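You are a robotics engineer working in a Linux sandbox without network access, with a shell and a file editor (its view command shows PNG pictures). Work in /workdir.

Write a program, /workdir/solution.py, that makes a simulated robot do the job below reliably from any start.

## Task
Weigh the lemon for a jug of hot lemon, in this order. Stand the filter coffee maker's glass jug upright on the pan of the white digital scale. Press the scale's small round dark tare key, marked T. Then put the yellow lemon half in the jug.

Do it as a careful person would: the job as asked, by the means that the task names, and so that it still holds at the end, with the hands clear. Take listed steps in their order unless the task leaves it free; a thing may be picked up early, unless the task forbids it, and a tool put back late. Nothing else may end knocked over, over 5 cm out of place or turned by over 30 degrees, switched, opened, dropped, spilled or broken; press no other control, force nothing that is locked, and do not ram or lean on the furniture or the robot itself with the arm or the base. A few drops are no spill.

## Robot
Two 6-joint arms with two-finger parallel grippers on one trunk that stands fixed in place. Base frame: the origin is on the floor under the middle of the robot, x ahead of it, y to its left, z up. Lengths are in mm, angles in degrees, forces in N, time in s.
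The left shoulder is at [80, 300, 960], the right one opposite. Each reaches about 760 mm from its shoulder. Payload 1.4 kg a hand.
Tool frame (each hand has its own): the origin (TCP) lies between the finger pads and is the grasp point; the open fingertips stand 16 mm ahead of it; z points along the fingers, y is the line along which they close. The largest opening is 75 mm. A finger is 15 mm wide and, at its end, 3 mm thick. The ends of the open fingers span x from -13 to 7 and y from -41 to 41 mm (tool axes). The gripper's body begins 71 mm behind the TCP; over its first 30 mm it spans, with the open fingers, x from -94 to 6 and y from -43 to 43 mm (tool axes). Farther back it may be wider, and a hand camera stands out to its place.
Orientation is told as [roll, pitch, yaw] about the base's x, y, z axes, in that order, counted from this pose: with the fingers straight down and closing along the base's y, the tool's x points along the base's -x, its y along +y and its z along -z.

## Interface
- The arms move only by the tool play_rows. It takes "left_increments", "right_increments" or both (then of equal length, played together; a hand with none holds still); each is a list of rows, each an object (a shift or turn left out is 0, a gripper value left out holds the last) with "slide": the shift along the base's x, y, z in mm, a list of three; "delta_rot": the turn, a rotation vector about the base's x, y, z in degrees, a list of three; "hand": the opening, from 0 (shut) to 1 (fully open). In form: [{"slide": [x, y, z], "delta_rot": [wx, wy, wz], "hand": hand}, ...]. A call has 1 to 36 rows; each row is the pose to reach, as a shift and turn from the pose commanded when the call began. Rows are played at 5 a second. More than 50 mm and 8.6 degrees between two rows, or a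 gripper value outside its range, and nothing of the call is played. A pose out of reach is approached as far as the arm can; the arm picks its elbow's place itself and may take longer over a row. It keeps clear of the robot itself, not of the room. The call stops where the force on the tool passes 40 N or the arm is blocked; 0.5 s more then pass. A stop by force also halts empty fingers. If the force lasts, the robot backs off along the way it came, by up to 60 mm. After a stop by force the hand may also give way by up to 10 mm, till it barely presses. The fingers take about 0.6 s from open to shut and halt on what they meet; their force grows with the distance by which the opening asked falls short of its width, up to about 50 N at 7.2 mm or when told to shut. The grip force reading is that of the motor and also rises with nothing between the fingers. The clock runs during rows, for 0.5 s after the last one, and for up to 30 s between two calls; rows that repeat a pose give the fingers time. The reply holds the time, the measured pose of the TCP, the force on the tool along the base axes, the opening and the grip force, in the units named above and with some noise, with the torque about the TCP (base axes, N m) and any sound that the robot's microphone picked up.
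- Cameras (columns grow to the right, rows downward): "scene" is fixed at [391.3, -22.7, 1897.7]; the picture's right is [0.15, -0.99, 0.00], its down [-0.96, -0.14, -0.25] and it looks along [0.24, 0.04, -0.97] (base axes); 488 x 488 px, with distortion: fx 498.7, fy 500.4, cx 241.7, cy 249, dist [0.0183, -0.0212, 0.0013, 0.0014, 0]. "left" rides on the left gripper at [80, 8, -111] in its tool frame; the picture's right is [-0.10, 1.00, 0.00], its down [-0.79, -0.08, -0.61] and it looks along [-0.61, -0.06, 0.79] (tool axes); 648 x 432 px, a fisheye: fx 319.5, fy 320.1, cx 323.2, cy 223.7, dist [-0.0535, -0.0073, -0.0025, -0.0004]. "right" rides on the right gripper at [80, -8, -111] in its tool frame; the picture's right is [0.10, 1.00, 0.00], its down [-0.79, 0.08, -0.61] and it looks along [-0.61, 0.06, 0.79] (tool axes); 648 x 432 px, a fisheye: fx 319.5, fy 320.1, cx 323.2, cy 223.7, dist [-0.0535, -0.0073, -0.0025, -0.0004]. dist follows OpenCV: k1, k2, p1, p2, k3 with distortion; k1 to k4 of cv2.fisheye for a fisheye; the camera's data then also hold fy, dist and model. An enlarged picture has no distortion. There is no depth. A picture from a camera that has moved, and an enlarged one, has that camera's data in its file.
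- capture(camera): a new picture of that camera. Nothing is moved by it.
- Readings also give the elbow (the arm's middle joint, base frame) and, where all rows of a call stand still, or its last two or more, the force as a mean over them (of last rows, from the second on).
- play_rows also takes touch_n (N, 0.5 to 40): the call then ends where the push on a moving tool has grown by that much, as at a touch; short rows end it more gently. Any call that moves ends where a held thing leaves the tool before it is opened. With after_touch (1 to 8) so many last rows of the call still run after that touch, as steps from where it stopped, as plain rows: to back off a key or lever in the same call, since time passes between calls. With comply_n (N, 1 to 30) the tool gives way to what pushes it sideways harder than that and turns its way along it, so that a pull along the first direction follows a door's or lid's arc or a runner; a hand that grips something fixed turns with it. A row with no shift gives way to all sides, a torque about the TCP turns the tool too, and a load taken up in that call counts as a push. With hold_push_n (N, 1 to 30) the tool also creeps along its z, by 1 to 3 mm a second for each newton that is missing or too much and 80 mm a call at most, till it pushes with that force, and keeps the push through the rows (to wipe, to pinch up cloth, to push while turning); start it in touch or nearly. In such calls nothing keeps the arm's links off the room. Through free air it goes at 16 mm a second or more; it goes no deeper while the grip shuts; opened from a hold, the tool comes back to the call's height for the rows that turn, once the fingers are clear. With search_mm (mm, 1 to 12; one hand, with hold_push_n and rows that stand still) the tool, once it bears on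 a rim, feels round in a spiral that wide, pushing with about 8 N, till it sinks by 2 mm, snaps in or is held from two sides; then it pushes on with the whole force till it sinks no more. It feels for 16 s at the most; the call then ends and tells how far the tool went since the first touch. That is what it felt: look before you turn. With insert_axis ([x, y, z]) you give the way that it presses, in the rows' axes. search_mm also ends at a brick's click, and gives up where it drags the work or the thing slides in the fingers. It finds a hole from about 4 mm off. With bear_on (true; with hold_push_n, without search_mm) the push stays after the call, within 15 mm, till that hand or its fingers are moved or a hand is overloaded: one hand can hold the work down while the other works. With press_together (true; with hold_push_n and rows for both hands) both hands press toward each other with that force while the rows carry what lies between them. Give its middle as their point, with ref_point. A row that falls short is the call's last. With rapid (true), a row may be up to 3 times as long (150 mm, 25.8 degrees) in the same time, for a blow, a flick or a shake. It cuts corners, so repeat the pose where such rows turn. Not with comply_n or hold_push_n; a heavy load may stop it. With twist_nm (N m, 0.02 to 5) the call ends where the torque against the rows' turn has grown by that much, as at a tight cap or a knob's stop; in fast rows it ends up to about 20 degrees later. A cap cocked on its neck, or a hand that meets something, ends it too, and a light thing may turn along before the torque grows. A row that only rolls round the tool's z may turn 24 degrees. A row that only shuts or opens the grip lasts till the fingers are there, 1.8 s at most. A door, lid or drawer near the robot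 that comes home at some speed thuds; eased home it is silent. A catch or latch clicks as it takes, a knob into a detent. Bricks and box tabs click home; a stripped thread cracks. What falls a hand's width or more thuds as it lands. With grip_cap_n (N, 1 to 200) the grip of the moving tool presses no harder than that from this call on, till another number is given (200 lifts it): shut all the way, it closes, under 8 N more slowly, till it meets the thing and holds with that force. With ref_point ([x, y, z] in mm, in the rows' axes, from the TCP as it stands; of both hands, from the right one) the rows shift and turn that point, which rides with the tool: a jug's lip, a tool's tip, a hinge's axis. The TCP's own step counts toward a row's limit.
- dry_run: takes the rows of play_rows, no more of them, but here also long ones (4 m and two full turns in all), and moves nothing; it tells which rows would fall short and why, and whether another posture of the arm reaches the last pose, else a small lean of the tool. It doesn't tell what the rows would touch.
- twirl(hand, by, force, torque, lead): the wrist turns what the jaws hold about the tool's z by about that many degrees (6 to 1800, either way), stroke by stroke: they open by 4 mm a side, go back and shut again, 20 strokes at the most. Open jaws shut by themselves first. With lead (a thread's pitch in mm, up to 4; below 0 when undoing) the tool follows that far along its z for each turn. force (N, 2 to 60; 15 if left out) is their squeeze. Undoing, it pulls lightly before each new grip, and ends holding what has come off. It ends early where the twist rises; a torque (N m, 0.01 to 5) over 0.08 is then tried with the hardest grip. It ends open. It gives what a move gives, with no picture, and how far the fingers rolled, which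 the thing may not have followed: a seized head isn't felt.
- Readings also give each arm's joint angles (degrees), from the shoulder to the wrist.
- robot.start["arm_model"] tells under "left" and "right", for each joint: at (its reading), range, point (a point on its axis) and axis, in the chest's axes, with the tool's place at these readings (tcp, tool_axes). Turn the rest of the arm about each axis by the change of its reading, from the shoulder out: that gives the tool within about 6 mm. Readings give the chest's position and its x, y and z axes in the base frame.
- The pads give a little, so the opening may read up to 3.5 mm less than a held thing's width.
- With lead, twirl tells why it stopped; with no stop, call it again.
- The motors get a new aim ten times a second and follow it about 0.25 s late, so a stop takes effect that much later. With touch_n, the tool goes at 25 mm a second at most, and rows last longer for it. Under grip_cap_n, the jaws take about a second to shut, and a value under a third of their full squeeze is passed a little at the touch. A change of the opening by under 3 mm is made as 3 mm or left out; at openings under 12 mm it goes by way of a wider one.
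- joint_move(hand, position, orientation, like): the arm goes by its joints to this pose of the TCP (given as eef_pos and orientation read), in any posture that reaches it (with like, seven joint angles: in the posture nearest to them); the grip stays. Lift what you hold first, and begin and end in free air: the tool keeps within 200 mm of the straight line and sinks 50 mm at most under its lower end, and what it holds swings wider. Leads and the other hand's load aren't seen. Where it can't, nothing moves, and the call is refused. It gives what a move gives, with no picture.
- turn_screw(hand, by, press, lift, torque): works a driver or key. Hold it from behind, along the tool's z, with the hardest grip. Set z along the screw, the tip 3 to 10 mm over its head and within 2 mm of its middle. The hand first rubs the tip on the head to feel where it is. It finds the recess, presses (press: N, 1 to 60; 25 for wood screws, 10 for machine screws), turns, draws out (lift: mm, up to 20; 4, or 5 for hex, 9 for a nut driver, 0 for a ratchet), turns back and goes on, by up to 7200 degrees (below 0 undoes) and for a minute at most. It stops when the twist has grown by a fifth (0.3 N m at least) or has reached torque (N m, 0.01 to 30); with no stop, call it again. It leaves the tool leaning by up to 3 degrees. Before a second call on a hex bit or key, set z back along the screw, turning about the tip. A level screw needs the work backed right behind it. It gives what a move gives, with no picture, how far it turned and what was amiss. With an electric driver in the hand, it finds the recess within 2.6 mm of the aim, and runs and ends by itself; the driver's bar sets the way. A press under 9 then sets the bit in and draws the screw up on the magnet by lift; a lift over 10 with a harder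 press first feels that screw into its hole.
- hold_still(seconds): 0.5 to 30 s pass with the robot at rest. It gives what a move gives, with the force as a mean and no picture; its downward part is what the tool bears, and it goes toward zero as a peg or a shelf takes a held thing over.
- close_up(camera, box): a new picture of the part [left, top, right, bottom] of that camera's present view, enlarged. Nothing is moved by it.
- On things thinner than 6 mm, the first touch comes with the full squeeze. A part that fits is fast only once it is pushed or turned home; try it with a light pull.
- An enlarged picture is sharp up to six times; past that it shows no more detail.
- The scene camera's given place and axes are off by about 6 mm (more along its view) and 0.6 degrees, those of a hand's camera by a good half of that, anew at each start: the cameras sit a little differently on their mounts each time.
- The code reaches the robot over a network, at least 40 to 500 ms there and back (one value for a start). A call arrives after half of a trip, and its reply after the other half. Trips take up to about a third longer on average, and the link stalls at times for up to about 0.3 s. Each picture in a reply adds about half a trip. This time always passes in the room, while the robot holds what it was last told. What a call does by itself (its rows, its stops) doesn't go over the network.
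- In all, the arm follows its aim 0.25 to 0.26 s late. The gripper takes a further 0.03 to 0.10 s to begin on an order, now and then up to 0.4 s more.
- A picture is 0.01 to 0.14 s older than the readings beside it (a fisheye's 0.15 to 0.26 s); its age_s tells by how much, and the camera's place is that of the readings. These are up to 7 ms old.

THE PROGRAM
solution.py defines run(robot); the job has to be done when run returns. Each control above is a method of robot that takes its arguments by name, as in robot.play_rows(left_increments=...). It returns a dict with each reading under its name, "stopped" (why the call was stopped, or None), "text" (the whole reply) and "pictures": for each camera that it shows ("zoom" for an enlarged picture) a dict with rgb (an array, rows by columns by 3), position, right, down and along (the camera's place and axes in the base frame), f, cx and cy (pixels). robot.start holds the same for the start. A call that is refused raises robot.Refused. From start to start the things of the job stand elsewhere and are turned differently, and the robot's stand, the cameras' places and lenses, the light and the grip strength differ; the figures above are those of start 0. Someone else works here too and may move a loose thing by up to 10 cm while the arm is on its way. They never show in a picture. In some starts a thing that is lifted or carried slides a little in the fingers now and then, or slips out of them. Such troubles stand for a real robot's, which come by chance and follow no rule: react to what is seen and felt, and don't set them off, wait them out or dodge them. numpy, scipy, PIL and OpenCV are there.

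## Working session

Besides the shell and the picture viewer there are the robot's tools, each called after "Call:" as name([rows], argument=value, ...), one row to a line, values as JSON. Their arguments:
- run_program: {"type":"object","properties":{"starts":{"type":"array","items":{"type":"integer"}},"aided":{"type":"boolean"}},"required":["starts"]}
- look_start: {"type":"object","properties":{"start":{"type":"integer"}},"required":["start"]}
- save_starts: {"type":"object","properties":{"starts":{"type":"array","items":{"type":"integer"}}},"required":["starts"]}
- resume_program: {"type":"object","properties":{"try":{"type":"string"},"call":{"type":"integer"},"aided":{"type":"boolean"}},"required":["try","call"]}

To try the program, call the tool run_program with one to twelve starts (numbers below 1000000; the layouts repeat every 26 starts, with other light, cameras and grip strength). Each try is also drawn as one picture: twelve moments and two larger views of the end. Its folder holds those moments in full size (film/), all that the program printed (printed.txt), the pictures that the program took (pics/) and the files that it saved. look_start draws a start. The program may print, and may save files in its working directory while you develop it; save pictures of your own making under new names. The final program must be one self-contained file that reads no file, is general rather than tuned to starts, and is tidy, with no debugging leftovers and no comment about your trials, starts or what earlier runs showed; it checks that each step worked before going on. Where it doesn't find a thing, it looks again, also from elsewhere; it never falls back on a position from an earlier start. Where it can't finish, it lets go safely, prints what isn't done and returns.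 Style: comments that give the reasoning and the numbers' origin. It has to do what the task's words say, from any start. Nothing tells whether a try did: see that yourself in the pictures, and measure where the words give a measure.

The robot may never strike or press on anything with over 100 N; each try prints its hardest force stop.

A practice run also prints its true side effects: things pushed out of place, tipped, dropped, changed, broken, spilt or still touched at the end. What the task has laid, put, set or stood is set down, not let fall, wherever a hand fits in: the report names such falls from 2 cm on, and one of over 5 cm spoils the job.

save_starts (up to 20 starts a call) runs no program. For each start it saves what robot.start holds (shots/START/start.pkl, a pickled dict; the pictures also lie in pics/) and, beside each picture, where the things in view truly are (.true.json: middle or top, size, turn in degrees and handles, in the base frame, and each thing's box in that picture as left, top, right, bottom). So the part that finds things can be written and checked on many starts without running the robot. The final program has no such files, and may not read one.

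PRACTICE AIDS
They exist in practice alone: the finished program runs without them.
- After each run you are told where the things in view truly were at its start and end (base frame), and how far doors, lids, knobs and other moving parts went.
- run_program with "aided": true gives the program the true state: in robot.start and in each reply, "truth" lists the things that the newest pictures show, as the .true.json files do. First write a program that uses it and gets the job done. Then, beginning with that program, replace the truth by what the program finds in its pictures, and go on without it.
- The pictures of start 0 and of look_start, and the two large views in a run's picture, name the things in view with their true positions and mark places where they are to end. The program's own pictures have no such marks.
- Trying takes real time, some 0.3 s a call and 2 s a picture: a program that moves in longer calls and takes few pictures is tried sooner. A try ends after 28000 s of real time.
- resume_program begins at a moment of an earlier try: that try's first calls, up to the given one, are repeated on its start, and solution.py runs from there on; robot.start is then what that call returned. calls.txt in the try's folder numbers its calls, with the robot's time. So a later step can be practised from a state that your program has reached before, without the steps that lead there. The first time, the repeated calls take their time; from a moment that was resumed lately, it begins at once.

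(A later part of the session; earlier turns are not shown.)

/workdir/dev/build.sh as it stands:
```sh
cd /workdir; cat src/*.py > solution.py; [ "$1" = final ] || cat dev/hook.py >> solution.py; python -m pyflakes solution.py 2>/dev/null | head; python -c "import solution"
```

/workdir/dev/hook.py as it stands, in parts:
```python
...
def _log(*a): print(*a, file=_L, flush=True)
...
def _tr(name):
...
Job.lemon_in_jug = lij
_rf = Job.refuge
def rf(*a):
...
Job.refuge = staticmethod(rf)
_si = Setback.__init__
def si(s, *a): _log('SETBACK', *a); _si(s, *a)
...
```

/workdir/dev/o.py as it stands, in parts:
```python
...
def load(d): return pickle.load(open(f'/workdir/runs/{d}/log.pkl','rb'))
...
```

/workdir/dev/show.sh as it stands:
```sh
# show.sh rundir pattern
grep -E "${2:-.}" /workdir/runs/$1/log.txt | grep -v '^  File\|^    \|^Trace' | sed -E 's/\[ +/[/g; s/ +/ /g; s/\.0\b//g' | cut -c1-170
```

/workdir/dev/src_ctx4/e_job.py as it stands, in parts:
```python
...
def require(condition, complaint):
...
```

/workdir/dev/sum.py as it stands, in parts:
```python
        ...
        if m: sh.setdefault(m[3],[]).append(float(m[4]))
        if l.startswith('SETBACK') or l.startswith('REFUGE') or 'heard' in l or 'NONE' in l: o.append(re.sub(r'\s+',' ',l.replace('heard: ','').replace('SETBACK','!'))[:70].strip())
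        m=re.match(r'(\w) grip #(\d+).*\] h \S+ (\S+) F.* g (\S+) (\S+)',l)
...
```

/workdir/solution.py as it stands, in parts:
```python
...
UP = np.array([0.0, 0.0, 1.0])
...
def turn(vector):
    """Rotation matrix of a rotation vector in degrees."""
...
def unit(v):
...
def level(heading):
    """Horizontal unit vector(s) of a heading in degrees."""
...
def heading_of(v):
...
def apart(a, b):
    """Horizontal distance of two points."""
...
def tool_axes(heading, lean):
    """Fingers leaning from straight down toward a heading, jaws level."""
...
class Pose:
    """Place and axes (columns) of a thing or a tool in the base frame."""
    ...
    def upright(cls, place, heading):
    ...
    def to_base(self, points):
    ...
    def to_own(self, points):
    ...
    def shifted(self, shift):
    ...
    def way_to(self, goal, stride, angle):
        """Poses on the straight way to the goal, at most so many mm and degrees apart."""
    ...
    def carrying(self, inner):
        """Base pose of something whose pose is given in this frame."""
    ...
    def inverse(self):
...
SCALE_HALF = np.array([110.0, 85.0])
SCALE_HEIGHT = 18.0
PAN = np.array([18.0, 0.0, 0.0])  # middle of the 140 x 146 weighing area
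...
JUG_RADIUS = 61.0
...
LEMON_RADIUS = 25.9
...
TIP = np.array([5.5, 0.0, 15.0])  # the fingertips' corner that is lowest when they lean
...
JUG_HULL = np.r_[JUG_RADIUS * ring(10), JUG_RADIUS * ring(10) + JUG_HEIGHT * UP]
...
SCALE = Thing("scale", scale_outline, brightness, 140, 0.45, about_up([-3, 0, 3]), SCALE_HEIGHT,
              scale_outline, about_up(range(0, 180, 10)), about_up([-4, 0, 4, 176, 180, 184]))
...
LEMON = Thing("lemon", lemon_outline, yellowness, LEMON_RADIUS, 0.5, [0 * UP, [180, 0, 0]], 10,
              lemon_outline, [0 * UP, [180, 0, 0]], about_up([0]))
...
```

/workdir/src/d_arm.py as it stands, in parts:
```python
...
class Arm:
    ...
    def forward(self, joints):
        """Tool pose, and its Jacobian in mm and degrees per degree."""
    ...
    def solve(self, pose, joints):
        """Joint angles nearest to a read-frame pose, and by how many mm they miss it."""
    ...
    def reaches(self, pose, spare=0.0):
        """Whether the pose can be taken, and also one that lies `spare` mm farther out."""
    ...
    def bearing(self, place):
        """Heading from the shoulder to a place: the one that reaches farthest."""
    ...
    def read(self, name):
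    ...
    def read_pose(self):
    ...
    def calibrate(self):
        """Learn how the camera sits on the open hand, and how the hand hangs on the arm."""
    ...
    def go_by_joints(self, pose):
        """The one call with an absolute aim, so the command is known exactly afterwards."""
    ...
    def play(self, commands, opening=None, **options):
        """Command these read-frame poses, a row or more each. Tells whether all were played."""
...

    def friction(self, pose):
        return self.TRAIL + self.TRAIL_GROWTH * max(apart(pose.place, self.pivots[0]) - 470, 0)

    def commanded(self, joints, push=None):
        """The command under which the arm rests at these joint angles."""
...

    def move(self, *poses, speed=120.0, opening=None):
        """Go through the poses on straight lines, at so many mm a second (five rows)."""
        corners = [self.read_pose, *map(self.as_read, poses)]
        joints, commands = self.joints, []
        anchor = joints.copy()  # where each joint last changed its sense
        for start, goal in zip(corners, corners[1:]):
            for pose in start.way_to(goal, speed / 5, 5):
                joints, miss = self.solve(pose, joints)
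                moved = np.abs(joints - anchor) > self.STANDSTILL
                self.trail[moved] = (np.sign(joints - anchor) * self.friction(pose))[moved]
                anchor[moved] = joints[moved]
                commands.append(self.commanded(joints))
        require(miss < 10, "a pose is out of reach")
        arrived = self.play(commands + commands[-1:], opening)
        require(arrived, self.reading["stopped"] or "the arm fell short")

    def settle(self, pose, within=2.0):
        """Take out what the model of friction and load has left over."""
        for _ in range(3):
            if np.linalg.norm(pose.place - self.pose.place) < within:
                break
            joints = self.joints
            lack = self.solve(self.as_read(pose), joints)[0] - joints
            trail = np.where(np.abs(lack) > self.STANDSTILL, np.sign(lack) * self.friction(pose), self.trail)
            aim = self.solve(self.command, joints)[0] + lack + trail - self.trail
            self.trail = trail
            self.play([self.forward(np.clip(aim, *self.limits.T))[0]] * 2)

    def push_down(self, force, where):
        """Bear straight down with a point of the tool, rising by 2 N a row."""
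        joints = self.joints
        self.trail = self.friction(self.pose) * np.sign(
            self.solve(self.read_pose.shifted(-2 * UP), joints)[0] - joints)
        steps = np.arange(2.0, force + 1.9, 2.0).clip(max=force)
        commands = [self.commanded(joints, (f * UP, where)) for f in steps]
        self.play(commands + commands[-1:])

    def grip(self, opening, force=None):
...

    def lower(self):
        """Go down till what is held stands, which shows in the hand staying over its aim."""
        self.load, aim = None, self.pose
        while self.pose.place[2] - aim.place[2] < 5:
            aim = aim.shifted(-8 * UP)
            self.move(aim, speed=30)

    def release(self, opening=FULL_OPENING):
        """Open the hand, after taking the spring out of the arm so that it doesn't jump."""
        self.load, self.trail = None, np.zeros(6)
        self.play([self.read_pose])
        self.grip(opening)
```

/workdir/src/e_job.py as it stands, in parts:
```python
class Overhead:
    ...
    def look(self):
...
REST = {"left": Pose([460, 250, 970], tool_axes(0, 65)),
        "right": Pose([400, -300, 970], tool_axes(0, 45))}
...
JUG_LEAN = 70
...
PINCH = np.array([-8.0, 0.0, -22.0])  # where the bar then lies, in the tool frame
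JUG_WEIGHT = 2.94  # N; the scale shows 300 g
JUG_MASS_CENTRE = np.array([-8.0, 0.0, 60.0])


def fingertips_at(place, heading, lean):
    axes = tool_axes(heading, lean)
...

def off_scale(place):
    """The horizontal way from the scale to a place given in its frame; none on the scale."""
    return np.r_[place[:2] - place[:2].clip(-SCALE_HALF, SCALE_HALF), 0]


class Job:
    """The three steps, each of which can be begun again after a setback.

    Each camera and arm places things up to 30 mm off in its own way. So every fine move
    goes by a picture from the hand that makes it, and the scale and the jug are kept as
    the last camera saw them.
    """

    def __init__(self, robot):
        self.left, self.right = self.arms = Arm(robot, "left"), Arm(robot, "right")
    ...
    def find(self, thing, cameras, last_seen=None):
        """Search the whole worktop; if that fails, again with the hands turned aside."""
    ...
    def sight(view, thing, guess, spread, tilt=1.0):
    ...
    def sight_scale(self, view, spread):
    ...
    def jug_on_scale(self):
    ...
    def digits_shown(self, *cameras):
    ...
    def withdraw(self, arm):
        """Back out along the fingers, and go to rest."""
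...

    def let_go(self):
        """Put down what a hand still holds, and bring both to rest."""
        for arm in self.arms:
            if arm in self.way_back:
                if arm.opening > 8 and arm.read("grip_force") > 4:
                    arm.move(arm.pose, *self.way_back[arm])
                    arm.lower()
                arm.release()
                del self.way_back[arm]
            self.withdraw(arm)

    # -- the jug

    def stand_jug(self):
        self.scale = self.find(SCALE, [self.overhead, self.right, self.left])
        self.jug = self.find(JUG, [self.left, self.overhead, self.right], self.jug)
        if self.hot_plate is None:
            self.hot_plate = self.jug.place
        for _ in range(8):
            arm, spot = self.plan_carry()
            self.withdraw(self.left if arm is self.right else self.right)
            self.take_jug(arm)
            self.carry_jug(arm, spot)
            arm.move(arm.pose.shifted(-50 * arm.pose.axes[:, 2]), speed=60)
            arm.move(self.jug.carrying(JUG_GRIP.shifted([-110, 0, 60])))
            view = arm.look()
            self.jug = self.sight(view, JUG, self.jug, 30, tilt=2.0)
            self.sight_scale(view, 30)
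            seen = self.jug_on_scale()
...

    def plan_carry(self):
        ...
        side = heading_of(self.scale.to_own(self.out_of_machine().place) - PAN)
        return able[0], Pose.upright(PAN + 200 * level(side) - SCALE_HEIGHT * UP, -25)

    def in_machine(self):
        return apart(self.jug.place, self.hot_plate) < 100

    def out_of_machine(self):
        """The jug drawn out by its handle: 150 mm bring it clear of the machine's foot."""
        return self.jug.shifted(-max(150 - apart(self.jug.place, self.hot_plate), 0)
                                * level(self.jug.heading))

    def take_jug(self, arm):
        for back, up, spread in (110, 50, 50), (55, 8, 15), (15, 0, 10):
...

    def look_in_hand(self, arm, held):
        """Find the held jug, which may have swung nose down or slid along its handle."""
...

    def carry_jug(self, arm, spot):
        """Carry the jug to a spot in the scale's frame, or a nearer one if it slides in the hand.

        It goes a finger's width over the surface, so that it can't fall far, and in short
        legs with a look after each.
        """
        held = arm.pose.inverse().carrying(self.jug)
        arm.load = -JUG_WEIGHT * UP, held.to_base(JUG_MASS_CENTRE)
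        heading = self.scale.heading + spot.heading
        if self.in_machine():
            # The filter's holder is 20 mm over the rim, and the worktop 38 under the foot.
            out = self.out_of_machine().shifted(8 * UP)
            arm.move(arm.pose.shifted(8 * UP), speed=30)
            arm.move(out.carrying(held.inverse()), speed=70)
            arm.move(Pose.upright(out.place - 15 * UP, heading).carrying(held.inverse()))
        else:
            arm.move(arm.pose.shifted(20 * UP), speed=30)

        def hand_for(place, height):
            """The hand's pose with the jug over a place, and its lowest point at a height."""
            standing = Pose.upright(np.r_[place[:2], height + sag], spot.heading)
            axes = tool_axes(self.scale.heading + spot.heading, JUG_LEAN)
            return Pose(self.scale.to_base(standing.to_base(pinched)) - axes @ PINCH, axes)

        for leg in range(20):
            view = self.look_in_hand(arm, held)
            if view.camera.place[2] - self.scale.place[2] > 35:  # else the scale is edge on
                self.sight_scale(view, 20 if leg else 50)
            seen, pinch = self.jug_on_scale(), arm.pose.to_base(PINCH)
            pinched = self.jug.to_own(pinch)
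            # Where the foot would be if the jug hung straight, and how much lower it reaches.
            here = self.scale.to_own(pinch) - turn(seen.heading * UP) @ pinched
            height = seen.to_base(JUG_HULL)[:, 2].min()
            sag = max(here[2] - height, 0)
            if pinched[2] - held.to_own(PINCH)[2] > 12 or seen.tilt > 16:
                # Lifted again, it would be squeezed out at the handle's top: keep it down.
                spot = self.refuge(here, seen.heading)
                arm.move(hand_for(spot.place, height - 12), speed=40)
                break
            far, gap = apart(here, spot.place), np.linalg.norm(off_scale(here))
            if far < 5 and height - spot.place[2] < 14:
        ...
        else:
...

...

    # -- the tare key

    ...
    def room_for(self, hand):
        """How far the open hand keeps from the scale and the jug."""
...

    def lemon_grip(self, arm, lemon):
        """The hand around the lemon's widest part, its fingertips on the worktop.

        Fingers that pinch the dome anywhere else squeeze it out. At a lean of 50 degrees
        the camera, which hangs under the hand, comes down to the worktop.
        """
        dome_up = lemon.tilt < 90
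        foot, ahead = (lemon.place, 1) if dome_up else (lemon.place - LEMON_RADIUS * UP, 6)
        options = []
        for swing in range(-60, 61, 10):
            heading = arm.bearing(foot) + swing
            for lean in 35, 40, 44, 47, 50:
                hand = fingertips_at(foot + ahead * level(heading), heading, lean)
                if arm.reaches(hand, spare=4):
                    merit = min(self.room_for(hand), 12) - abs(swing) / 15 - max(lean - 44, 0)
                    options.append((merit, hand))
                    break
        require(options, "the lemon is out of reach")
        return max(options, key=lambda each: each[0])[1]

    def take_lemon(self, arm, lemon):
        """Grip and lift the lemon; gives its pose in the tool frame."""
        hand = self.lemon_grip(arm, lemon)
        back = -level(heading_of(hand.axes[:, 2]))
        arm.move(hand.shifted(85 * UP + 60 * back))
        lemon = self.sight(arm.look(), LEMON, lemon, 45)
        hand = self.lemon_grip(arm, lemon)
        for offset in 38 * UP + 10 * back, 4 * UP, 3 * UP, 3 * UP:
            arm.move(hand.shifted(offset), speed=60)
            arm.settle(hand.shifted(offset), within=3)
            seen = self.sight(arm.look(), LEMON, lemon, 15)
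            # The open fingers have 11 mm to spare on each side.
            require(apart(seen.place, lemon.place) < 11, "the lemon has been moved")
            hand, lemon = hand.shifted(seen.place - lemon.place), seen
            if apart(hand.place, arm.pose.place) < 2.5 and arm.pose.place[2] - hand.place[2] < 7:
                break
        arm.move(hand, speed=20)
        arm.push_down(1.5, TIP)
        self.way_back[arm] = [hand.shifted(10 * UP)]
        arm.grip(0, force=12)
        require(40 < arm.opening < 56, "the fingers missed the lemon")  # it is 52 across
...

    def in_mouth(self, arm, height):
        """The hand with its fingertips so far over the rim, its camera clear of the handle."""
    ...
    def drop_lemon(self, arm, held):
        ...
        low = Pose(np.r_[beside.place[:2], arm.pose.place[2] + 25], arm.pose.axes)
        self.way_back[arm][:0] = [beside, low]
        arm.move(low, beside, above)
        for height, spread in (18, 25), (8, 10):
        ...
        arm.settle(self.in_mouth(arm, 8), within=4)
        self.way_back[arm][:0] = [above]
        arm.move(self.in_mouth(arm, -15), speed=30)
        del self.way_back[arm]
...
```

View /workdir/dev/a.png

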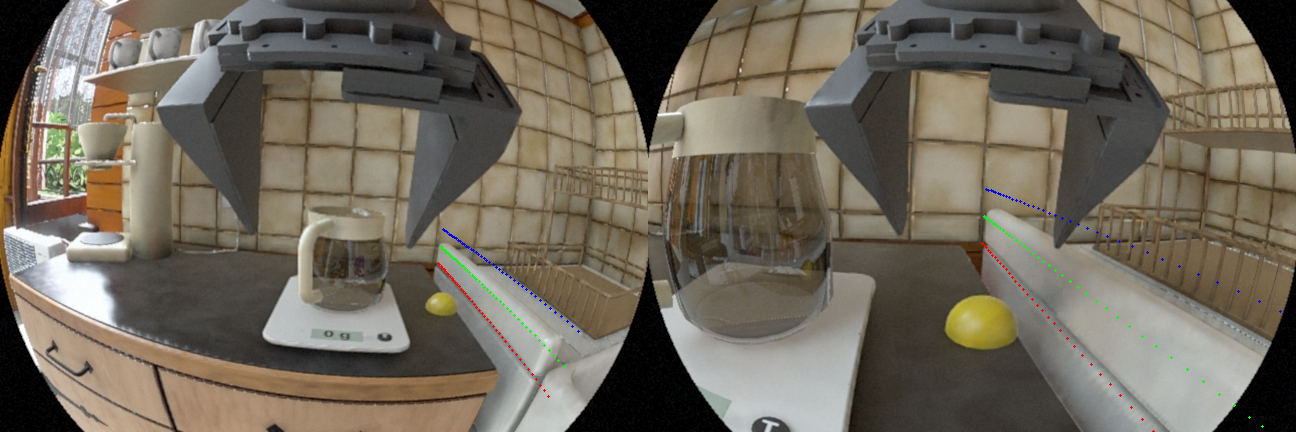

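```bash
cd /workdir && cat > dev/rel.py <<'E'
import sys,glob,re,numpy as np
for d in sorted(glob.glob(f'/workdir/runs/{sys.argv[1]}_*'),key=lambda x:int(x.split('start')[1])):
    o=[];prev=''
    for l in open(d+'/log.txt'):
        if l.startswith('  REL'):
            n=[float(x) for x in re.findall(r'-?\d+\.?\d*',l)]
            if len(n)>=9: o.append(f"{np.hypot(n[4]-18,n[5]):.0f}:{n[0]-n[4]:.0f},{n[1]-n[5]:.0f},{n[2]-n[7]:.0f}/{n[6]:.0f}{'' if 'scale' in prev else '*'}")
        prev=l
    print(d.split('start')[1],' '.join(o))
E
python dev/rel.py 021; sh dev/show.sh 021_start25 'scale' | head -7; python dev/o.py 021_start25 8 9 10 11 13
```

```text
0 279:2,-11,1/15 184:10,19,-3/-12 182:0,14,-0/15 95:-20,8,-21/12 172:-0,0,2/-18 171:4,13,-1/-1 168:0,11,0/14 97:0,-2,-0/13 59:-4,2,-0/16 4:-5,0,-1/13 7:-3,0,-1/0
1 327:-4,-6,5/18 231:-3,-16,1/-13 230:-3,-1,4/13 129:-4,4,4/11 94:-2,2,2/12 57:-4,2,-0/15 5:-1,1,-1/13 5:-1,0,-2/0
2 380:7,6,-27/16* 281:6,3,-27/27* 180:2,5,-26/26* 178:-2,0,1/36 113:-1,2,1/15 75:-0,1,1/18 5:-1,2,-2/15 2:-2,3,-2/1 4:-1,-1,-2/0
3 416:-7,-29,1/10 322:-6,-42,-2/-10 223:-3,-14,-1/-6 223:-6,1,4/13 123:-2,2,2/13 89:-3,4,2/16 53:1,-1,6/16 6:-2,-0,6/18 10:2,-0,6/10 6:-0,0,-1/0
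6 340:2,2,2/10
8 344:-0,-19,2/10 246:2,-20,0/-5* 246:-2,-5,2/10 147:0,-2,2/15 110:-2,-0,1/14 73:-4,1,-1/14 3:-2,3,-1/13 1:-5,3,-1/7 6:-1,-0,-2/0
12 277:14,-10,-14/5* 177:24,-13,-14/10* 177:10,-17,-7/33 131:4,-2,-1/18 94:-1,3,0/16 56:1,2,0/15 3:-3,4,-3/16 6:-2,2,-3/0
19 329:-7,-1,4/10 230:-4,-5,5/-8* 231:-6,6,7/9 130:-1,8,4/10 95:-3,6,2/12 57:-1,4,-0/12 1:-1,3,-3/15 1:1,2,-2/6 3:-2,1,-2/0
20 481:6,1,-21/9* 381:4,1,-19/20* 276:7,-2,-19/20* 194:4,2,-18/20* 194:4,6,-17/11* 200:5,-5,0/-18 220:5,-8,6/-2* 220:0,-6,1/3 220:2,-5,2/8 115:-3,-0,-0/8 79:-3,0,-1/9 3:0,-1,4/9 7:-1,0,-1/0
24 328:-2,-2,2/14 231:-5,-2,3/-8* 231:-4,3,4/10 130:-3,4,2/12 92:-6,6,10/14 56:-6,4,-2/15 4:-1,2,-1/18 0:-4,3,-1/4 7:-2,1,-1/0
25 420:1,-37,-2/9 322:5,-43,3/-3* 238:12,-50,7/-3* 241:12,-50,8/-10* 240:-0,-6,-2/-18
27 328:-7,-0,4/19 231:-5,-10,0/-16 231:-6,5,4/9 133:-4,3,2/4 98:-4,3,1/11 61:-4,4,1/12 5:-2,3,-2/11 5:-0,1,-1/0
 see #7 v2 scale 0.81 [708.5 -234.1 800.1] h 0.5 tilt 0.1 true [710, -241, 799] -90 tilt 0 
 see #21 v8 scale 0.69 [690.2 -205.6 817.7] h -2.2 tilt 1.6 true [710, -241, 799] -90 tilt 0 
 see #35 v13 scale 0.75 [694.2 -240.4 825.5] h -1.8 tilt 1 true [710, -241, 799] -90 tilt 0 
 see #43 v14 scale 0.81 [708.8 -234.2 799.4] h 0.5 tilt 0.1 true [710, -241, 799] -90 tilt 0 
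 see #50 v16 scale 0.81 [708.7 -234.1 799.8] h 0.5 tilt 0.1 true [710, -241, 799] -90 tilt 0 
 see #57 v18 scale 0.81 [708.7 -234.1 799.8] h 0.5 tilt 0.1 true [710, -241, 799] -90 tilt 0 
 see #64 v20 scale 0.81 [708.7 -234.1 799.9] h 0.5 tilt 0.1 true [710, -241, 799] -90 tilt 0 
```

```bash
cd /workdir && sh dev/show.sh 021_start27 | sed -n '/rg#\|r grip #74/,+14p' | head -24 | cut -c1-140; for s in 12 19 24; do echo; sh dev/show.sh 021_start$s | sed -n '/INJUG False/,/r grip/p' | grep -v 'settle.*err \[-\?[0-2]\.' | cut -c1-120 | tail -13; done; sh dev/show.sh 021_start3 'lemon|r move' | sed -n '/lemon/,$p' | head -9 | cut -c1-130
```

```text
r grip #74 t107.1 [560.1 -290. 815.9] h 1 0 F [1.4 0.4 3.7] g 49.4 8.5
r move #75 t108.8 [545.6 -290.4 831.8] h 1 err [-6.8 -1.7 -8.2] [-0.1 1.6 0.1] F [-0.2 -0.2 -1.1] g 51 0.1
 STOP stopped in row 1 (right hand): the held thing left the tool; the commanded pose is now the measured one
SETBACK stopped in row 1 (right hand): the held thing left the tool; the commanded pose is now the measured one
r move #76 t109.8 [546.4 -287.2 833.6] h 2 err [-55.3 -191. -162.8] [-2.4 11.6 -18.7] F [1.3 0. -0.7] g 38.9 9.6
r move #77 t114.7 [569.6 -282.8 830.4] h 3 err [9.2 5.7 5.4] [0.7 -2.4 0.8] F [-1.1 2.4 3.1] g 38.6 7.7
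r move #78 t116.1 [574.2 -282.5 830.5] h 3 err [4.6 0.3 8.1] [0.1 -1.4 -0. ] F [-2.8 1.4 4.6] g 38.3 8.3
r grip #80 t118.8 [574.6 -282.1 831.6] h 3 75 F [-0.3 0.6 0. ] g 75.1 0.1
r move #81 t120.7 [525.5 -285.6 890.7] h 3 err [1.2 -0.6 -3. ] [-0. 0.3 -0.2] F [3.7 1.3 -0.4] g 75.1 0
r move #82 t123 [399.5 -298.8 969.4] h -0 err [-0.5 1.2 -0.6] [0.1 0.3 -0.3] F [2.5 1.1 1. ] g 75.1 0.1
r go_by_joints #83 t124 [399.4 -299.6 969.6] h -0 err [-0.6 0.4 -0.4] [0.1 0.3 -0.3] F [0.8 0.7 0.1] g 75.1 0.1
 see #84 v36 scale 0.80 [589.1 -95.6 800.7] h -0.3 tilt 0.3 true [588, -100, 799] -90 tilt 0 
 INJUG False 85 true [578, -281, 803] -143 tilt 0
r move #86 t126.2 [400.1 -299.5 969.7] h -0 err [0.1 0.5 -0.3] [-0.1 0.1 -0.1] F [1.1 1.1 1.1] g 75.1 0.1
 see #87 v38 lemon 0.91 [576.8 -283.4 801.9] h 0.6 tilt 0 true [578, -281, 803] -143 tilt 0 

 see #67 v30 lemon 0.85 [706. -191.7 797.6] h -0.6 tilt 0 true [711, -194, 803] -110 tilt 0 
r move #68 t101.4 [642.4 -202.6 900.1] h 9 err [-0.1 -0.3 2.5] [0.1 -0.2 -0.3] F [-8.4 -2. -0.6] g 75 0
 see #69 v31 lemon 0.87 [711. -188.2 795.4] h -8.9 tilt 0.2 true [711, -194, 803] -110 tilt 0 
r move #70 t105.1 [697.8 -189.3 850.1] h 10 err [2. 1.5 2.1] [0.1 -0.4 0.3] F [-10.3 -1.4 -0.6] g 75 0
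r settle #73 t108.8 [691. -192.5 837. ] h 10 err [-4.8 -1.7 -11. ] [-0.2 1.6 -0.2] F [3.8 1.3 0.4] g 75 0.1
 see #74 v32 lemon 0.85 [711.8 -190.4 794.9] h -20.5 tilt 0.3 true [711, -194, 803] -110 tilt 0 
r move #75 t111 [710.2 -190.6 815.8] h 10 err [3.7 0.7 2.3] [0.1 -0.6 0.1] F [-7.2 -1.6 0.3] g 75 0
 see #77 v33 lemon 0.76 [712.9 -192.3 795.8] h -23.6 tilt 0.3 true [711, -194, 803] -110 tilt 0 
r move #78 t114 [709.2 -192.7 817.8] h 10 err [1.7 0.5 4.4] [0. -0.8 0.2] F [-9.9 -1. 1.1] g 75 0.1
 see #80 v34 lemon 0.83 [712.2 -192.3 794.4] h -27.3 tilt 0.1 true [711, -194, 803] -110 tilt 0 
r move #81 t117 [707.7 -192.2 812.8] h 10 err [0.9 1. 3.8] [-0. -0.2 -0.1] F [9.2 0.7 0.2] g 75 0
r push_down #82 t118.2 [707.2 -192.1 811.1] h 10 1.5 F [0.9 -0.3 3.6] g 75 0.1
r grip #83 t121.6 [706.8 -191.1 810.7] h 10 0 F [5.9 0.6 4.5] g 48.6 9.8

r move #69 t89.9 [709.9 -284.4 838.6] h 1 err [2. -1. 4.9] [-0.1 -0.4 0.1] F [-0.4 -0.2 1.8] g 75.1 0
 see #72 v35 lemon 0.87 [725.5 -286.9 780.4] h -0 tilt 0.1 true [721, -284, 803] 99 tilt 0 
r move #73 t93.8 [718.6 -286.6 797.7] h 2 err [-0.7 0.5 -1. ] [0.2 0.3 0.1] F [-16.4 0.3 1.4] g 75.1 0
 see #74 v36 lemon 0.75 [729.5 -287.2 779.2] h -1.8 tilt 0.4 true [721, -284, 803] 99 tilt 0 
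r move #75 t95.2 [720.7 -287.9 786.5] h 1 err [-2.6 -0.5 -9.9] [-0. 1.2 -0. ] F [10. 0.1 -0.7] g 75.1 0.1
r settle #78 t98.4 [730.6 -287.7 819.3] h 1 err [7.3 -0.3 22.9] [-0. -3.2 -0.1] F [-10.8 -0.4 -1.1] g 75.1 0.1
 see #79 v37 lemon 0.78 [735.7 -286.5 789.4] h -4 tilt 0.6 true [721, -284, 803] 99 tilt 0 
r move #80 t100 [717.8 -288.2 781.8] h 1 err [-11.7 -1.6 -24.9] [-0.2 2.6 -0.1] F [4.3 0.4 -1.6] g 75.1 0.1
r settle #83 t103.3 [717.8 -287.8 795.5] h 1 err [-11.7 -1.2 -11.2] [-0. 2.1 -0.1] F [-11.1 -0.5 11.3] g 75.1 0.1
 see #84 v38 lemon 0.69 [733.1 -286.7 778.3] h -3 tilt 0.4 true [721, -284, 803] 99 tilt 0 
r move #85 t105.2 [726.7 -287.5 796.7] h 1 err [-0.2 -0.7 4.1] [-0.1 -0.2 -0. ] F [-4.7 0.3 2. ] g 75.1 0.1
r push_down #86 t106.2 [734.2 -287.5 815.8] h 1 1.5 F [-12.3 0.4 1.4] g 75.1 0
r grip #87 t109.5 [721. -287.9 799.1] h 1 0 F [-14.2 -0.2 1.2] g 48.5 9.5

 INJUG False 67 true [551, -233, 803] 108 tilt 0
r move #68 t83 [399. -299.3 966.6] h -0 err [-1. 0.7 -3.4] [0. 0.8 -0. ] F [-2.3 -0.2 -0.7] g 74.7 0.2
 see #69 v33 lemon 0.90 [548.3 -233.2 795.1] h -3.7 tilt 0 true [551, -233, 803] 108 tilt 0 
r move #70 t85.6 [486.3 -241.5 894.4] h 8 err [0.5 0.3 -1.1] [0. 0.3 -0.1] F [-2.3 -0.9 -0.1] g 74.7 0.1
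 see #71 v34 lemon 0.88 [550.1 -230. 793.6] h -12.8 tilt 0.1 true [551, -233, 803] 108 tilt 0 
r move #72 t88.1 [536.8 -233.2 845.9] h 38 err [-0.9 0. -1.1] [0.1 0. -0.3] F [-4.6 -0.4 0.3] g 74.7 0.1
 see #73 v35 lemon 0.68 [551.6 -233.1 792.2] h -15.5 tilt 0.3 true [551, -233, 803] 108 tilt 0 
r move #74 t90 [549.3 -234.4 811.3] h 38 err [0.1 0.6 -0.3] [-0. -0. -0.1] F [-4. 1.2 1.2] g 74.7 0.1
 see #75 v36 lemon 0.52 [551.8 -232.8 791.8] h -13.9 tilt 0.7 true [551, -233, 803] 108 tilt 0 
r move #76 t91.4 [549. -234.5 809.5] h 38 err [-0.4 0.2 2.3] [-0.1 0.1 0.1] F [-1.2 0.1 4. ] g 74.4 0.1
r push_down #77 t92.3 [548.8 -234.5 809.3] h 38 1.5 F [1.9 0.5 4.7] g 74.4 0.1
r grip #78 t95.9 [550.4 -236.9 809.2] h 37 0 F [-0.9 0.4 3. ] g 48.6 12.4
 see #70 v36 lemon 0.90 [714.4 -394.8 790.7] h -1.5 tilt 0 true [710, -395, 803] 178 tilt 0 
r move #71 t99.8 [648.4 -386.9 890.1] h -8 err [-1.2 -1.5 -0.2] [-0. 0.2 -0.2] F [-0.9 -0.1 -0.5] g 75 0.1
 see #72 v37 lemon 0.89 [711. -395.1 792.2] h 0.8 tilt 0.5 true [710, -395, 803] 178 tilt 0 
r move #73 t103.1 [695.3 -394.3 844.9] h -9 err [-0.4 -1.4 0.1] [-0.1 -0. -0.2] F [-0.7 -0.5 0.7] g 75 0
 see #74 v38 lemon 0.05 [713.7 -401.2 809.6] h 0.7 tilt 0.5 true [781, -364, 803] 176 tilt 0 NONE
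SETBACK the lemon isn't seen where it should be
r move #75 t105.3 [638.9 -387.4 899.3] h -9 err [-1.4 -1.4 -3.1] [0.1 0.4 -0.1] F [7.1 -1.9 -0.1] g 75 0.1
r move #76 t108.7 [400.3 -300.7 971.1] h -0 err [0.3 -0.7 1.1] [0.2 -0.1 -0.2] F [3. 0.1 1.2] g 75 0
r move #80 t111.5 [400.2 -300.6 968.8] h -0 err [0.2 -0.6 -1.2] [-0.1 0.1 -0.2] F [-2. -0.8 0.2] g 75 0
```

```bash
cd /workdir && python - <<'E'
exec(open('/workdir/dev/o.py').read())
for run,lo,hi in ('021_start19',-24,-9),('021_start12',-23,-9):
    st,V,M=load(run); print(run)
    for m in M[lo:hi]:
        if m[1]=='settle' and np.allclose(m[2],m[3]): continue
        print(m[1][:6],'from',m[2][1:4],'at',m[3][1:4],'cmd',m[4][1:4],'cmd-at',(m[4]-m[3])[1:4],'trail',m[5][1:4])
E
```

```text
021_start19
move from [-11.9 124.4  26.2] at [-11.9 124.5  26.1] cmd [-11.9 124.4  26.2] cmd-at [ 0.  -0.   0.2] trail [0. 0. 0.]
move from [-11.9 124.5  26.1] at [48.  66.9 22.1] cmd [48.8 66.2 22.3] cmd-at [ 0.8 -0.6  0.3] trail [ 0.8 -0.7  0.4]
move from [48.  66.9 22.1] at [67.8 39.7 28.9] cmd [68.7 40.  28.7] cmd-at [ 0.8  0.4 -0.2] trail [ 0.9 -0.8  0.4]
settle from [67.8 39.7 28.9] at [68.  40.2 28.7] cmd [69.2 38.8 29.2] cmd-at [ 1.2 -1.4  0.5] trail [ 0.9 -0.8  0.4]
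move from [68.  40.2 28.7] at [75.9 32.6 28.6] cmd [76.5 32.3 28.5] cmd-at [ 0.7 -0.3 -0.1] trail [ 0.9 -0.8  0.4]
move from [75.9 32.6 28.6] at [80.8 24.7 32.5] cmd [79.7 26.5 31.2] cmd-at [-1.1  1.8 -1.3] trail [ 0.9 -0.8  0.4]
settle from [80.8 24.7 32.5] at [75.  31.3 27.2] cmd [74.9 30.8 28. ] cmd-at [-0.1 -0.5  0.7] trail [-0.9  0.8 -0.4]
move from [75.  31.3 27.2] at [84.5 17.6 37.3] cmd [84.7 15.1 37.8] cmd-at [ 0.2 -2.5  0.5] trail [ 1.  -0.8  0.4]
settle from [84.5 17.6 37.3] at [81.2 21.3 36.3] cmd [89.4 15.1 39.9] cmd-at [ 8.1 -6.2  3.6] trail [ 1.  -0.8  0.4]
move from [81.2 21.3 36.3] at [82.  20.6 34. ] cmd [84.8 16.8 34.8] cmd-at [ 2.8 -3.7  0.9] trail [ 1.  -0.8 -0.4]
push_d from [82.  20.6 34. ] at [78.1 25.8 29.6] cmd [81.8 21.8 34.7] cmd-at [ 3.6 -4.   5.1] trail [-1.   0.8 -0.4]
grip from [78.1 25.8 29.6] at [78.8 26.1 32.5] cmd [81.8 21.8 34.7] cmd-at [ 3.  -4.3  2.2] trail [-1.   0.8 -0.4]
move from [78.8 26.1 32.5] at [74.4 33.3 30. ] cmd [73.6 31.7 30.9] cmd-at [-0.9 -1.6  0.9] trail [-0.9  0.8 -0.4]
move from [74.4 33.3 30. ] at [45.1 50.2 44. ] cmd [45.  48.8 44.4] cmd-at [-0.1 -1.4  0.4] trail [-0.8  0.7 -0.4]
021_start12
go_by_ from [-16.4 130.3  19.7] at [-15.9 130.3  19.7] cmd [-15.5 129.8  19.6] cmd-at [ 0.4 -0.4 -0.1] trail [0. 0. 0.]
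move from [-15.9 130.3  19.7] at [-15.2 130.   19.5] cmd [-14.9 129.4  19.2] cmd-at [ 0.3 -0.6 -0.3] trail [ 0.6 -0.5 -0.4]
move from [-15.2 130.   19.5] at [47.4 63.1 28.2] cmd [48.5 62.3 28.7] cmd-at [ 1.2 -0.8  0.5] trail [ 0.8 -0.7  0.4]
move from [47.4 63.1 28.2] at [63.3 47.  24.1] cmd [64.  46.9 23.7] cmd-at [ 0.7 -0.1 -0.4] trail [ 0.9 -0.8 -0.4]
settle from [63.3 47.  24.1] at [63.8 47.9 24.8] cmd [64.5 48.1 25. ] cmd-at [0.6 0.1 0.1] trail [0.9 0.8 0.4]
move from [63.8 47.9 24.8] at [70.1 41.5 22.7] cmd [70.3 42.5 21.8] cmd-at [ 0.2  1.  -0.9] trail [ 0.9 -0.8 -0.4]
settle from [70.1 41.5 22.7] at [68.5 45.3 20.9] cmd [67.7 45.8 21.4] cmd-at [-0.9  0.6  0.5] trail [-0.9  0.8 -0.4]
move from [68.5 45.3 20.9] at [69.1 43.2 21.9] cmd [70.6 41.9 23. ] cmd-at [ 1.5 -1.3  1.1] trail [ 0.9 -0.8  0.4]
settle from [69.1 43.2 21.9] at [69.8 42.7 22.6] cmd [71.2 41.4 23.7] cmd-at [ 1.4 -1.3  1.1] trail [ 0.9 -0.8  0.4]
move from [69.8 42.7 22.6] at [69.7 42.9 22.2] cmd [68.8 44.4 21.1] cmd-at [-0.9  1.5 -1. ] trail [-0.9  0.8 -0.4]
push_d from [69.7 42.9 22.2] at [69.6 43.5 21.7] cmd [71.3 44.1 23. ] cmd-at [1.7 0.6 1.3] trail [ 0.9  0.8 -0.4]
grip from [69.6 43.5 21.7] at [69.3 44.1 21.2] cmd [71.3 44.1 23. ] cmd-at [ 2.  -0.   1.8] trail [ 0.9  0.8 -0.4]
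move from [69.3 44.1 21.2] at [65.  48.  22.7] cmd [63.9 48.3 23. ] cmd-at [-1.1  0.3  0.3] trail [-0.9  0.8  0.4]
move from [65.  48.  22.7] at [45.6 52.5 32. ] cmd [44.4 53.2 30.8] cmd-at [-1.2  0.7 -1.2] trail [-0.9  0.7 -0.4]
```

```bash
cd /workdir && python - <<'E'
p='src/d_arm.py'; s=open(p).read()
a=s.index("    def move(self, *poses"); b=s.index("    def push_down")
s=s[:a]+'''    def move(self, *poses, speed=120.0, opening=None):
        """Go through the poses on straight lines, at so many mm a second (five rows)."""
        corners, path = [self.read_pose, *map(self.as_read, poses)], [self.joints]
        for start, goal in zip(corners, corners[1:]):
            for pose in start.way_to(goal, speed / 5, 5):
                joints, miss = self.solve(pose, path[-1])
                path.append(joints)
        require(miss < 10, "a pose is out of reach")
        # Ease to the end: a joint that arrives fast runs on, and friction then holds it there.
        while np.abs(path[-1] - path[-2]).max() > 0.6:
            path.insert(-1, (path[-1] + path[-2]) / 2)
        anchor, commands = path[0].copy(), []  # anchor: where each joint last moved
        for joints in path[1:]:
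            moved = np.abs(joints - anchor) > self.STANDSTILL
            self.trail[moved] = (np.sign(joints - anchor) * self.friction(joints))[moved]
            anchor[moved] = joints[moved]
            commands.append(self.commanded(joints))
        arrived = self.play(commands + commands[-1:], opening)
        require(arrived, self.reading["stopped"] or "the arm fell short")

    def settle(self, pose, within=2.0):
        """Take out what the model has left over of the place, by the least turn of the joints."""
        for _ in range(3):
            miss, joints = pose.place - self.pose.place, self.joints
            if np.linalg.norm(miss) < within:
                break
            sweep = self.forward(joints)[1][:3]
            lack = np.linalg.solve(sweep.T @ sweep + np.eye(6), sweep.T @ miss)
            trail = np.where(np.abs(lack) > self.STANDSTILL, np.sign(lack) * self.friction(joints), self.trail)
            aim = self.solve(self.command, joints)[0] + trail - self.trail
            self.trail = trail
            self.play([self.forward(aim + part * lack)[0] for part in (0.4, 0.8, 1, 1)])

'''+s[b:]
s=s.replace('''    def friction(self, pose):
        return self.TRAIL + self.TRAIL_GROWTH * max(apart(pose.place, self.pivots[0]) - 470, 0)
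''','''    def friction(self, joints):
        reach = apart(self.forward(joints)[0].place, self.pivots[0])
        return self.TRAIL + self.TRAIL_GROWTH * max(reach - 470, 0)
''')
s=s.replace('''        self.trail = self.friction(self.pose) * np.sign(
            self.solve(self.read_pose.shifted(-2 * UP), joints)[0] - joints)
''','''        sinking = -self.forward(joints)[1][2]  # mm for each degree of a joint
        self.trail = np.where(np.abs(sinking) > 1, np.sign(sinking) * self.friction(joints), self.trail)
''')
a=s.index("    def lower(self)"); b=s.index("    def release")
s=s[:a]+'''    def lower(self):
        """Go down till what is held bears, which shows in the hand staying over its aim."""
        aim = self.pose
        while self.pose.place[2] - aim.place[2] < 7:  # about 1 N
            aim = aim.shifted(-7 * UP)
            self.move(aim, speed=25)

    def set_down(self):
        """Lower what is held till it touches; a light grip then lets it swing onto its foot."""
        self.lower()
        self.grip(0, force=8)
        self.load = None
        self.lower()

'''+s[b:]
open(p,'w').write(s)

p='src/e_job.py'; s=open(p).read()
def sub(a,b):
    global s
    assert a in s, a
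    s=s.replace(a,b)
def between(a,b,new):
    global s
    i=s.index(a); j=s.index(b,i); s=s[:i]+new+s[j:]
sub('''class Job:
''','''def clear_of_scale(place, gap):
    """The nearest place on the worktop that is so far from the scale, in the scale's frame."""
    away = off_scale(place)
    clear = place + unit(away) * max(gap - np.linalg.norm(away), 0)
    return np.r_[clear[:2], -SCALE_HEIGHT]


class Job:
''')
between("    def let_go(self):","    # -- the jug",'''    def let_go(self):
        """Put down what a hand still holds, and bring both to rest, the busy one first."""
        for arm in sorted(self.arms, key=lambda arm: -apart(arm.pose.place, REST[arm.side].place)):
            if arm in self.way_back:
                way, self.way_back[arm] = self.way_back[arm], []  # a blocked way is tried once
                if arm.opening > 8 and arm.read("grip_force") > 4:
                    if way:
                        nearest = np.argmin([np.linalg.norm(pose.place - arm.pose.place) for pose in way])
                        arm.move(*way[nearest:], speed=80)
                    arm.set_down()
                arm.release()
                del self.way_back[arm]
            self.withdraw(arm)

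''')
sub('''            self.withdraw(self.left if arm is self.right else self.right)
''','''            if arm is self.left:
                self.withdraw(self.right)
            else:  # its wrist swings far to the left behind the handle
                self.left.move(REST["left"].shifted([0, 120, 0]))
''')
sub('''                self.withdraw(arm)
                require(self.digits_shown(self.overhead, self.right) == 3,''','''                self.let_go()
                require(self.digits_shown(self.overhead, self.right) == 3,''')
sub('''        return able[0], Pose.upright(PAN + 200 * level(side) - SCALE_HEIGHT * UP, -25)
''','''        return able[0], Pose.upright(clear_of_scale(PAN + 200 * level(side), JUG_RADIUS + 50), -25)
''')
between("    def in_machine(self):","    def take_jug",'''    def in_machine(self):
        return apart(self.jug.place, self.hot_plate) < 70

    def out_of_machine(self):
        """The jug drawn out by its handle. It clears the machine's foot after 135 mm."""
        return self.jug.shifted(-160 * self.in_machine() * level(self.jug.heading))

''')
between("    def carry_jug(self, arm, spot):","    # -- the tare key",'''    def carry_jug(self, arm, spot):
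        """Carry the jug to a spot in the scale's frame, or a nearer one if it slides in the hand.

        It goes a finger's width over the surface, so that it can't fall far, and in short
        legs with a look after each.
        """
        held = arm.pose.inverse().carrying(self.jug)
        arm.load = -JUG_WEIGHT * UP, held.to_base(JUG_MASS_CENTRE)
        scale_unseen = self.in_machine()
        if self.in_machine():
            # The filter's holder is 20 mm over the rim, and the worktop 38 under the foot.
            out = self.out_of_machine().shifted(8 * UP)
            turned = Pose.upright(out.place - 15 * UP, self.scale.heading + spot.heading)
            self.way_back[arm] = [out.carrying(held.inverse())]
            arm.move(arm.pose.shifted(8 * UP), speed=30)
            arm.move(out.carrying(held.inverse()), turned.carrying(held.inverse()), speed=70)
        else:
            arm.move(arm.pose.shifted(20 * UP), speed=30)

        def hand_for(place, height):
            """The hand's pose with the jug over a place, and its lowest point at a height."""
            standing = Pose.upright(np.r_[place[:2], height + sag], spot.heading)
            axes = tool_axes(self.scale.heading + spot.heading, JUG_LEAN)
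            return Pose(self.scale.to_base(standing.to_base(pinched)) - axes @ PINCH, axes)

        for _ in range(20):
            view = self.look_in_hand(arm, held)
            # From lower than 35 mm the scale is seen edge on.
            if scale_unseen or view.camera.place[2] - self.scale.place[2] > 35:
                self.sight_scale(view, 50 if scale_unseen else 25)
                scale_unseen = False
            seen, pinch = self.jug_on_scale(), arm.pose.to_base(PINCH)
            pinched = self.jug.to_own(pinch)
            # Where the foot would be if the jug hung straight, and how much lower it reaches.
            here = self.scale.to_own(pinch) - turn(seen.heading * UP) @ pinched
            height = seen.to_base(JUG_HULL)[:, 2].min()
            sag = max(here[2] - height, 0)
            far, gap = apart(here, spot.place), np.linalg.norm(off_scale(here))
            # The nearest place where the whole foot bears. A jug that has slid isn't lifted
            # on the way there, or it would be squeezed out at the top of its handle.
            refuge = clear_of_scale(here, JUG_RADIUS + 25) if gap else PAN
            self.way_back[arm] = [hand_for(refuge, height - 10)]
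            if pinched[2] - held.to_own(PINCH)[2] > 12 or seen.tilt > 16:
                arm.move(*self.way_back[arm], speed=40)
                break
            if far < 5:
                break
            # A jug that sinks on the way must not shove the scale by more than 35 mm.
            stride = np.clip(gap - JUG_RADIUS + 35, 35, 100) if gap else 100
            goal = here + (spot.place - here) * min(stride / far, 1)
            by_scale = min(gap, np.linalg.norm(off_scale(goal))) < JUG_RADIUS + 25
            rise_first = by_scale and gap and height < 7
            arm.move(hand_for(here if rise_first else goal, 14 if by_scale else 14 - SCALE_HEIGHT),
                     speed=np.clip(far, 30, 90))
        arm.set_down()
        self.look_in_hand(arm, held)
        arm.release()
        del self.way_back[arm]
        self.jug = Pose.upright(self.jug.place, self.jug.heading)

''')
between("    def lemon_grip(self, arm, lemon):","    def in_mouth",'''    def lemon_grip(self, arm, lemon):
        """The hand around the lemon's widest part with its fingertips on the worktop, or None.

        Fingers that pinch the dome anywhere else may squeeze it out. At a lean of 50 degrees
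        the camera, which hangs under the hand, comes down to the worktop.
        """
        foot, ahead = foot_of(lemon), 1 if lemon.tilt < 90 else 6
        options = []
        for swing in range(-60, 61, 10):
            heading = arm.bearing(foot) + swing
            # A nearly straight arm moves unsteadily, so it keeps some reach to spare.
            for lean, spare in (35, 35), (40, 30), (44, 25), (48, 14):
                hand = fingertips_at(foot + ahead * level(heading), heading, lean)
                if arm.reaches(hand, spare):
                    if self.room_for(hand) > 3:
                        options.append((min(self.room_for(hand), 12) - abs(swing) / 15 + spare / 10, hand))
                    break
        return max(options, key=lambda each: each[0], default=(0, None))[1]

    def draw_lemon_in(self, arm, lemon):
        """Drag the lemon under the back of a finger to where it can be gripped.

        Rolled on its side, the hand has its camera beside it: it can lie flatter, and so
        reaches 100 mm farther.
        """
        def beside_scale(place):  # 60 mm leave room for a finger
            x, y, z = self.scale.to_own(place)
            return self.scale.to_base([x, np.copysign(max(abs(y), SCALE_HALF[1] + 60), y), z])

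        def on_top(foot):
            axes = tool_axes(heading, lean) @ turn(90 * side * UP)
            return Pose(foot - axes @ (UNDER_FINGER * [1, -side, 1]), axes)

        foot = foot_of(lemon)
        heading, side = arm.bearing(foot), 1
        for lean in range(60, 86, 4):
            if arm.reaches(on_top(foot), spare=15):
                break
        excess = max(apart(foot, arm.pivots[0]) - 620, 0)
        stops = [beside_scale(foot), beside_scale(foot - excess * level(heading))]
        if min(self.room_for(on_top(place)) for place in [foot, *stops]) < 15:
            side = -1
        for up, back, spread in (50, 50, 30), (15, 0, 15):
            arm.move(on_top(foot_of(lemon) + up * UP - back * level(heading)), speed=80)
            lemon = self.sight(arm.look(), LEMON, lemon, spread)
        arm.move(on_top(foot_of(lemon) + 3 * UP), speed=30)
        arm.load = 3 * UP, TIP  # N; soft food dents from 7 on
        try:
            arm.move(arm.pose, *(on_top(np.r_[place[:2], foot_of(lemon)[2]]) for place in stops), speed=40)
        finally:
            arm.load = None
        arm.move(on_top(stops[-1] + 60 * UP), speed=60)
        return Pose(stops[-1] + lemon.place - foot_of(lemon), lemon.axes)

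    def take_lemon(self, arm, lemon):
        """Grip and lift the lemon; gives its pose in the tool frame."""
        for _ in range(4):
            heading = arm.bearing(lemon.place)
            short = max(apart(lemon.place, arm.pivots[0]) - 600, 60)
            arm.move(fingertips_at(foot_of(lemon) + 85 * UP - short * level(heading), heading, 44))
            lemon = self.sight(arm.look(), LEMON, lemon, 50)
            hand = self.lemon_grip(arm, lemon)
            if hand is not None:
                break
            lemon = self.draw_lemon_in(arm, lemon)
        require(hand is not None, "the lemon can't be reached")
        back = -level(heading_of(hand.axes[:, 2]))
        for offset in 38 * UP + 15 * back, 4 * UP, 3 * UP, 3 * UP:
            arm.move(hand.shifted(offset), speed=60)
            arm.settle(hand.shifted(offset), within=4)
            seen = self.sight(arm.look(), LEMON, lemon, 15)
            # The open fingers have 11 mm to spare on each side.
            require(apart(seen.place, lemon.place) < 11, "the lemon has been moved")
            hand, lemon = hand.shifted(seen.place - lemon.place), seen
            if apart(hand.place, arm.pose.place) < 3 and arm.pose.place[2] - hand.place[2] < 8:
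                break
        arm.move(hand, speed=20)
        arm.push_down(1.5, TIP)
        self.way_back[arm] = [hand.shifted(20 * UP)]
        arm.grip(0, force=12)
        require(40 < arm.opening < 56, "the fingers missed the lemon")  # it is 52 across
        held = arm.pose.inverse().carrying(lemon)
        arm.move(hand.shifted(25 * UP + 8 * back), speed=40)
        require(arm.opening > 40 and arm.read("grip_force") > 4, "the lemon slips in the fingers")
        return held

''')
sub('''        self.way_back[arm][:0] = [beside, low]
''','''        self.way_back[arm][:0] = above, beside, low
''')
sub('''        self.way_back[arm][:0] = [above]
''','')
sub('''def off_scale(place):''','''def foot_of(lemon):
    """The point of the worktop under the lemon, whichever way up it lies."""
    return lemon.place - (lemon.tilt > 90) * LEMON_RADIUS * UP


def off_scale(place):''')
sub('''JUG_MASS_CENTRE = np.array([-8.0, 0.0, 60.0])
''','''JUG_MASS_CENTRE = np.array([-8.0, 0.0, 60.0])
# The lemon's foot in the tool frame, when the back of an open finger lies on its top.
UNDER_FINGER = np.array([-2.0, 41 + LEMON_RADIUS, 9.0])
''')
open(p,'w').write(s)
p='dev/hook.py'; s=open(p).read()
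a=s.index("_rf = Job.refuge"); b=s.index("_si = Setback")
s=s[:a]+'''_dl = Job.draw_lemon_in
def dl(s, a, l):
    _log('RAKE', l.place); p = _dl(s, a, l); _log('  to', p.place); return p
Job.draw_lemon_in = dl
'''+s[b:]
open(p,'w').write(s)
E
sed -i "s/l.startswith('REFUGE')/l.startswith('RAKE')/" dev/sum.py
cat > dev/x6.py <<'E'


def run(robot):
    job = Job(robot); a = job.right
    a.go_by_joints(REST['right']); a.calibrate()
    job.scale = job.find(SCALE, [a]); job.jug = job.scale.carrying(Pose.upright(PAN, -30))
    lemon = job.find(LEMON, [a])
    hd = a.bearing(lemon.place)
    a.move(fingertips_at(lemon.place + 85 * UP - 70 * level(hd), hd, 44))
    lemon = job.sight(a.look(), LEMON, lemon, 50)
    try:
        for lean in 46, 50, 54, 58:
            for up in 35, 12:
                a.move(fingertips_at(lemon.place + (up + lean - 46) * UP, hd, lean), speed=60)
                lemon = job.sight(a.look(), LEMON, lemon, 15)
            a.lower(); a.push_down(2, TIP)
            lemon = job.sight(a.look(), LEMON, lemon, 15)
            _log('>> lean', lean, round(180 - a.pose.tilt, 1), 'tip', a.pose.to_base(TIP) - lemon.place, a.read('wrist_force'), a.read('wrist_torque') * 10)
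    except Setback:
        job.withdraw(a); lemon = job.find(LEMON, [a])
    a.move(fingertips_at(lemon.place + 85 * UP - (apart(lemon.place, a.pivots[0]) - 600) * level(hd), hd, 44))
    _log('>> before', _tr('lemon'))
    lemon = job.draw_lemon_in(a, lemon)
    job.sight(a.look(), LEMON, lemon, 50)
    _log('>> after', lemon.place, _tr('lemon'))
    job.withdraw(a)
E
cat src/*.py dev/x6.py dev/hook.py > solution.py; python -m pyflakes solution.py; python -c "import solution"
```

```text
python3.13: No module named pyflakes
```

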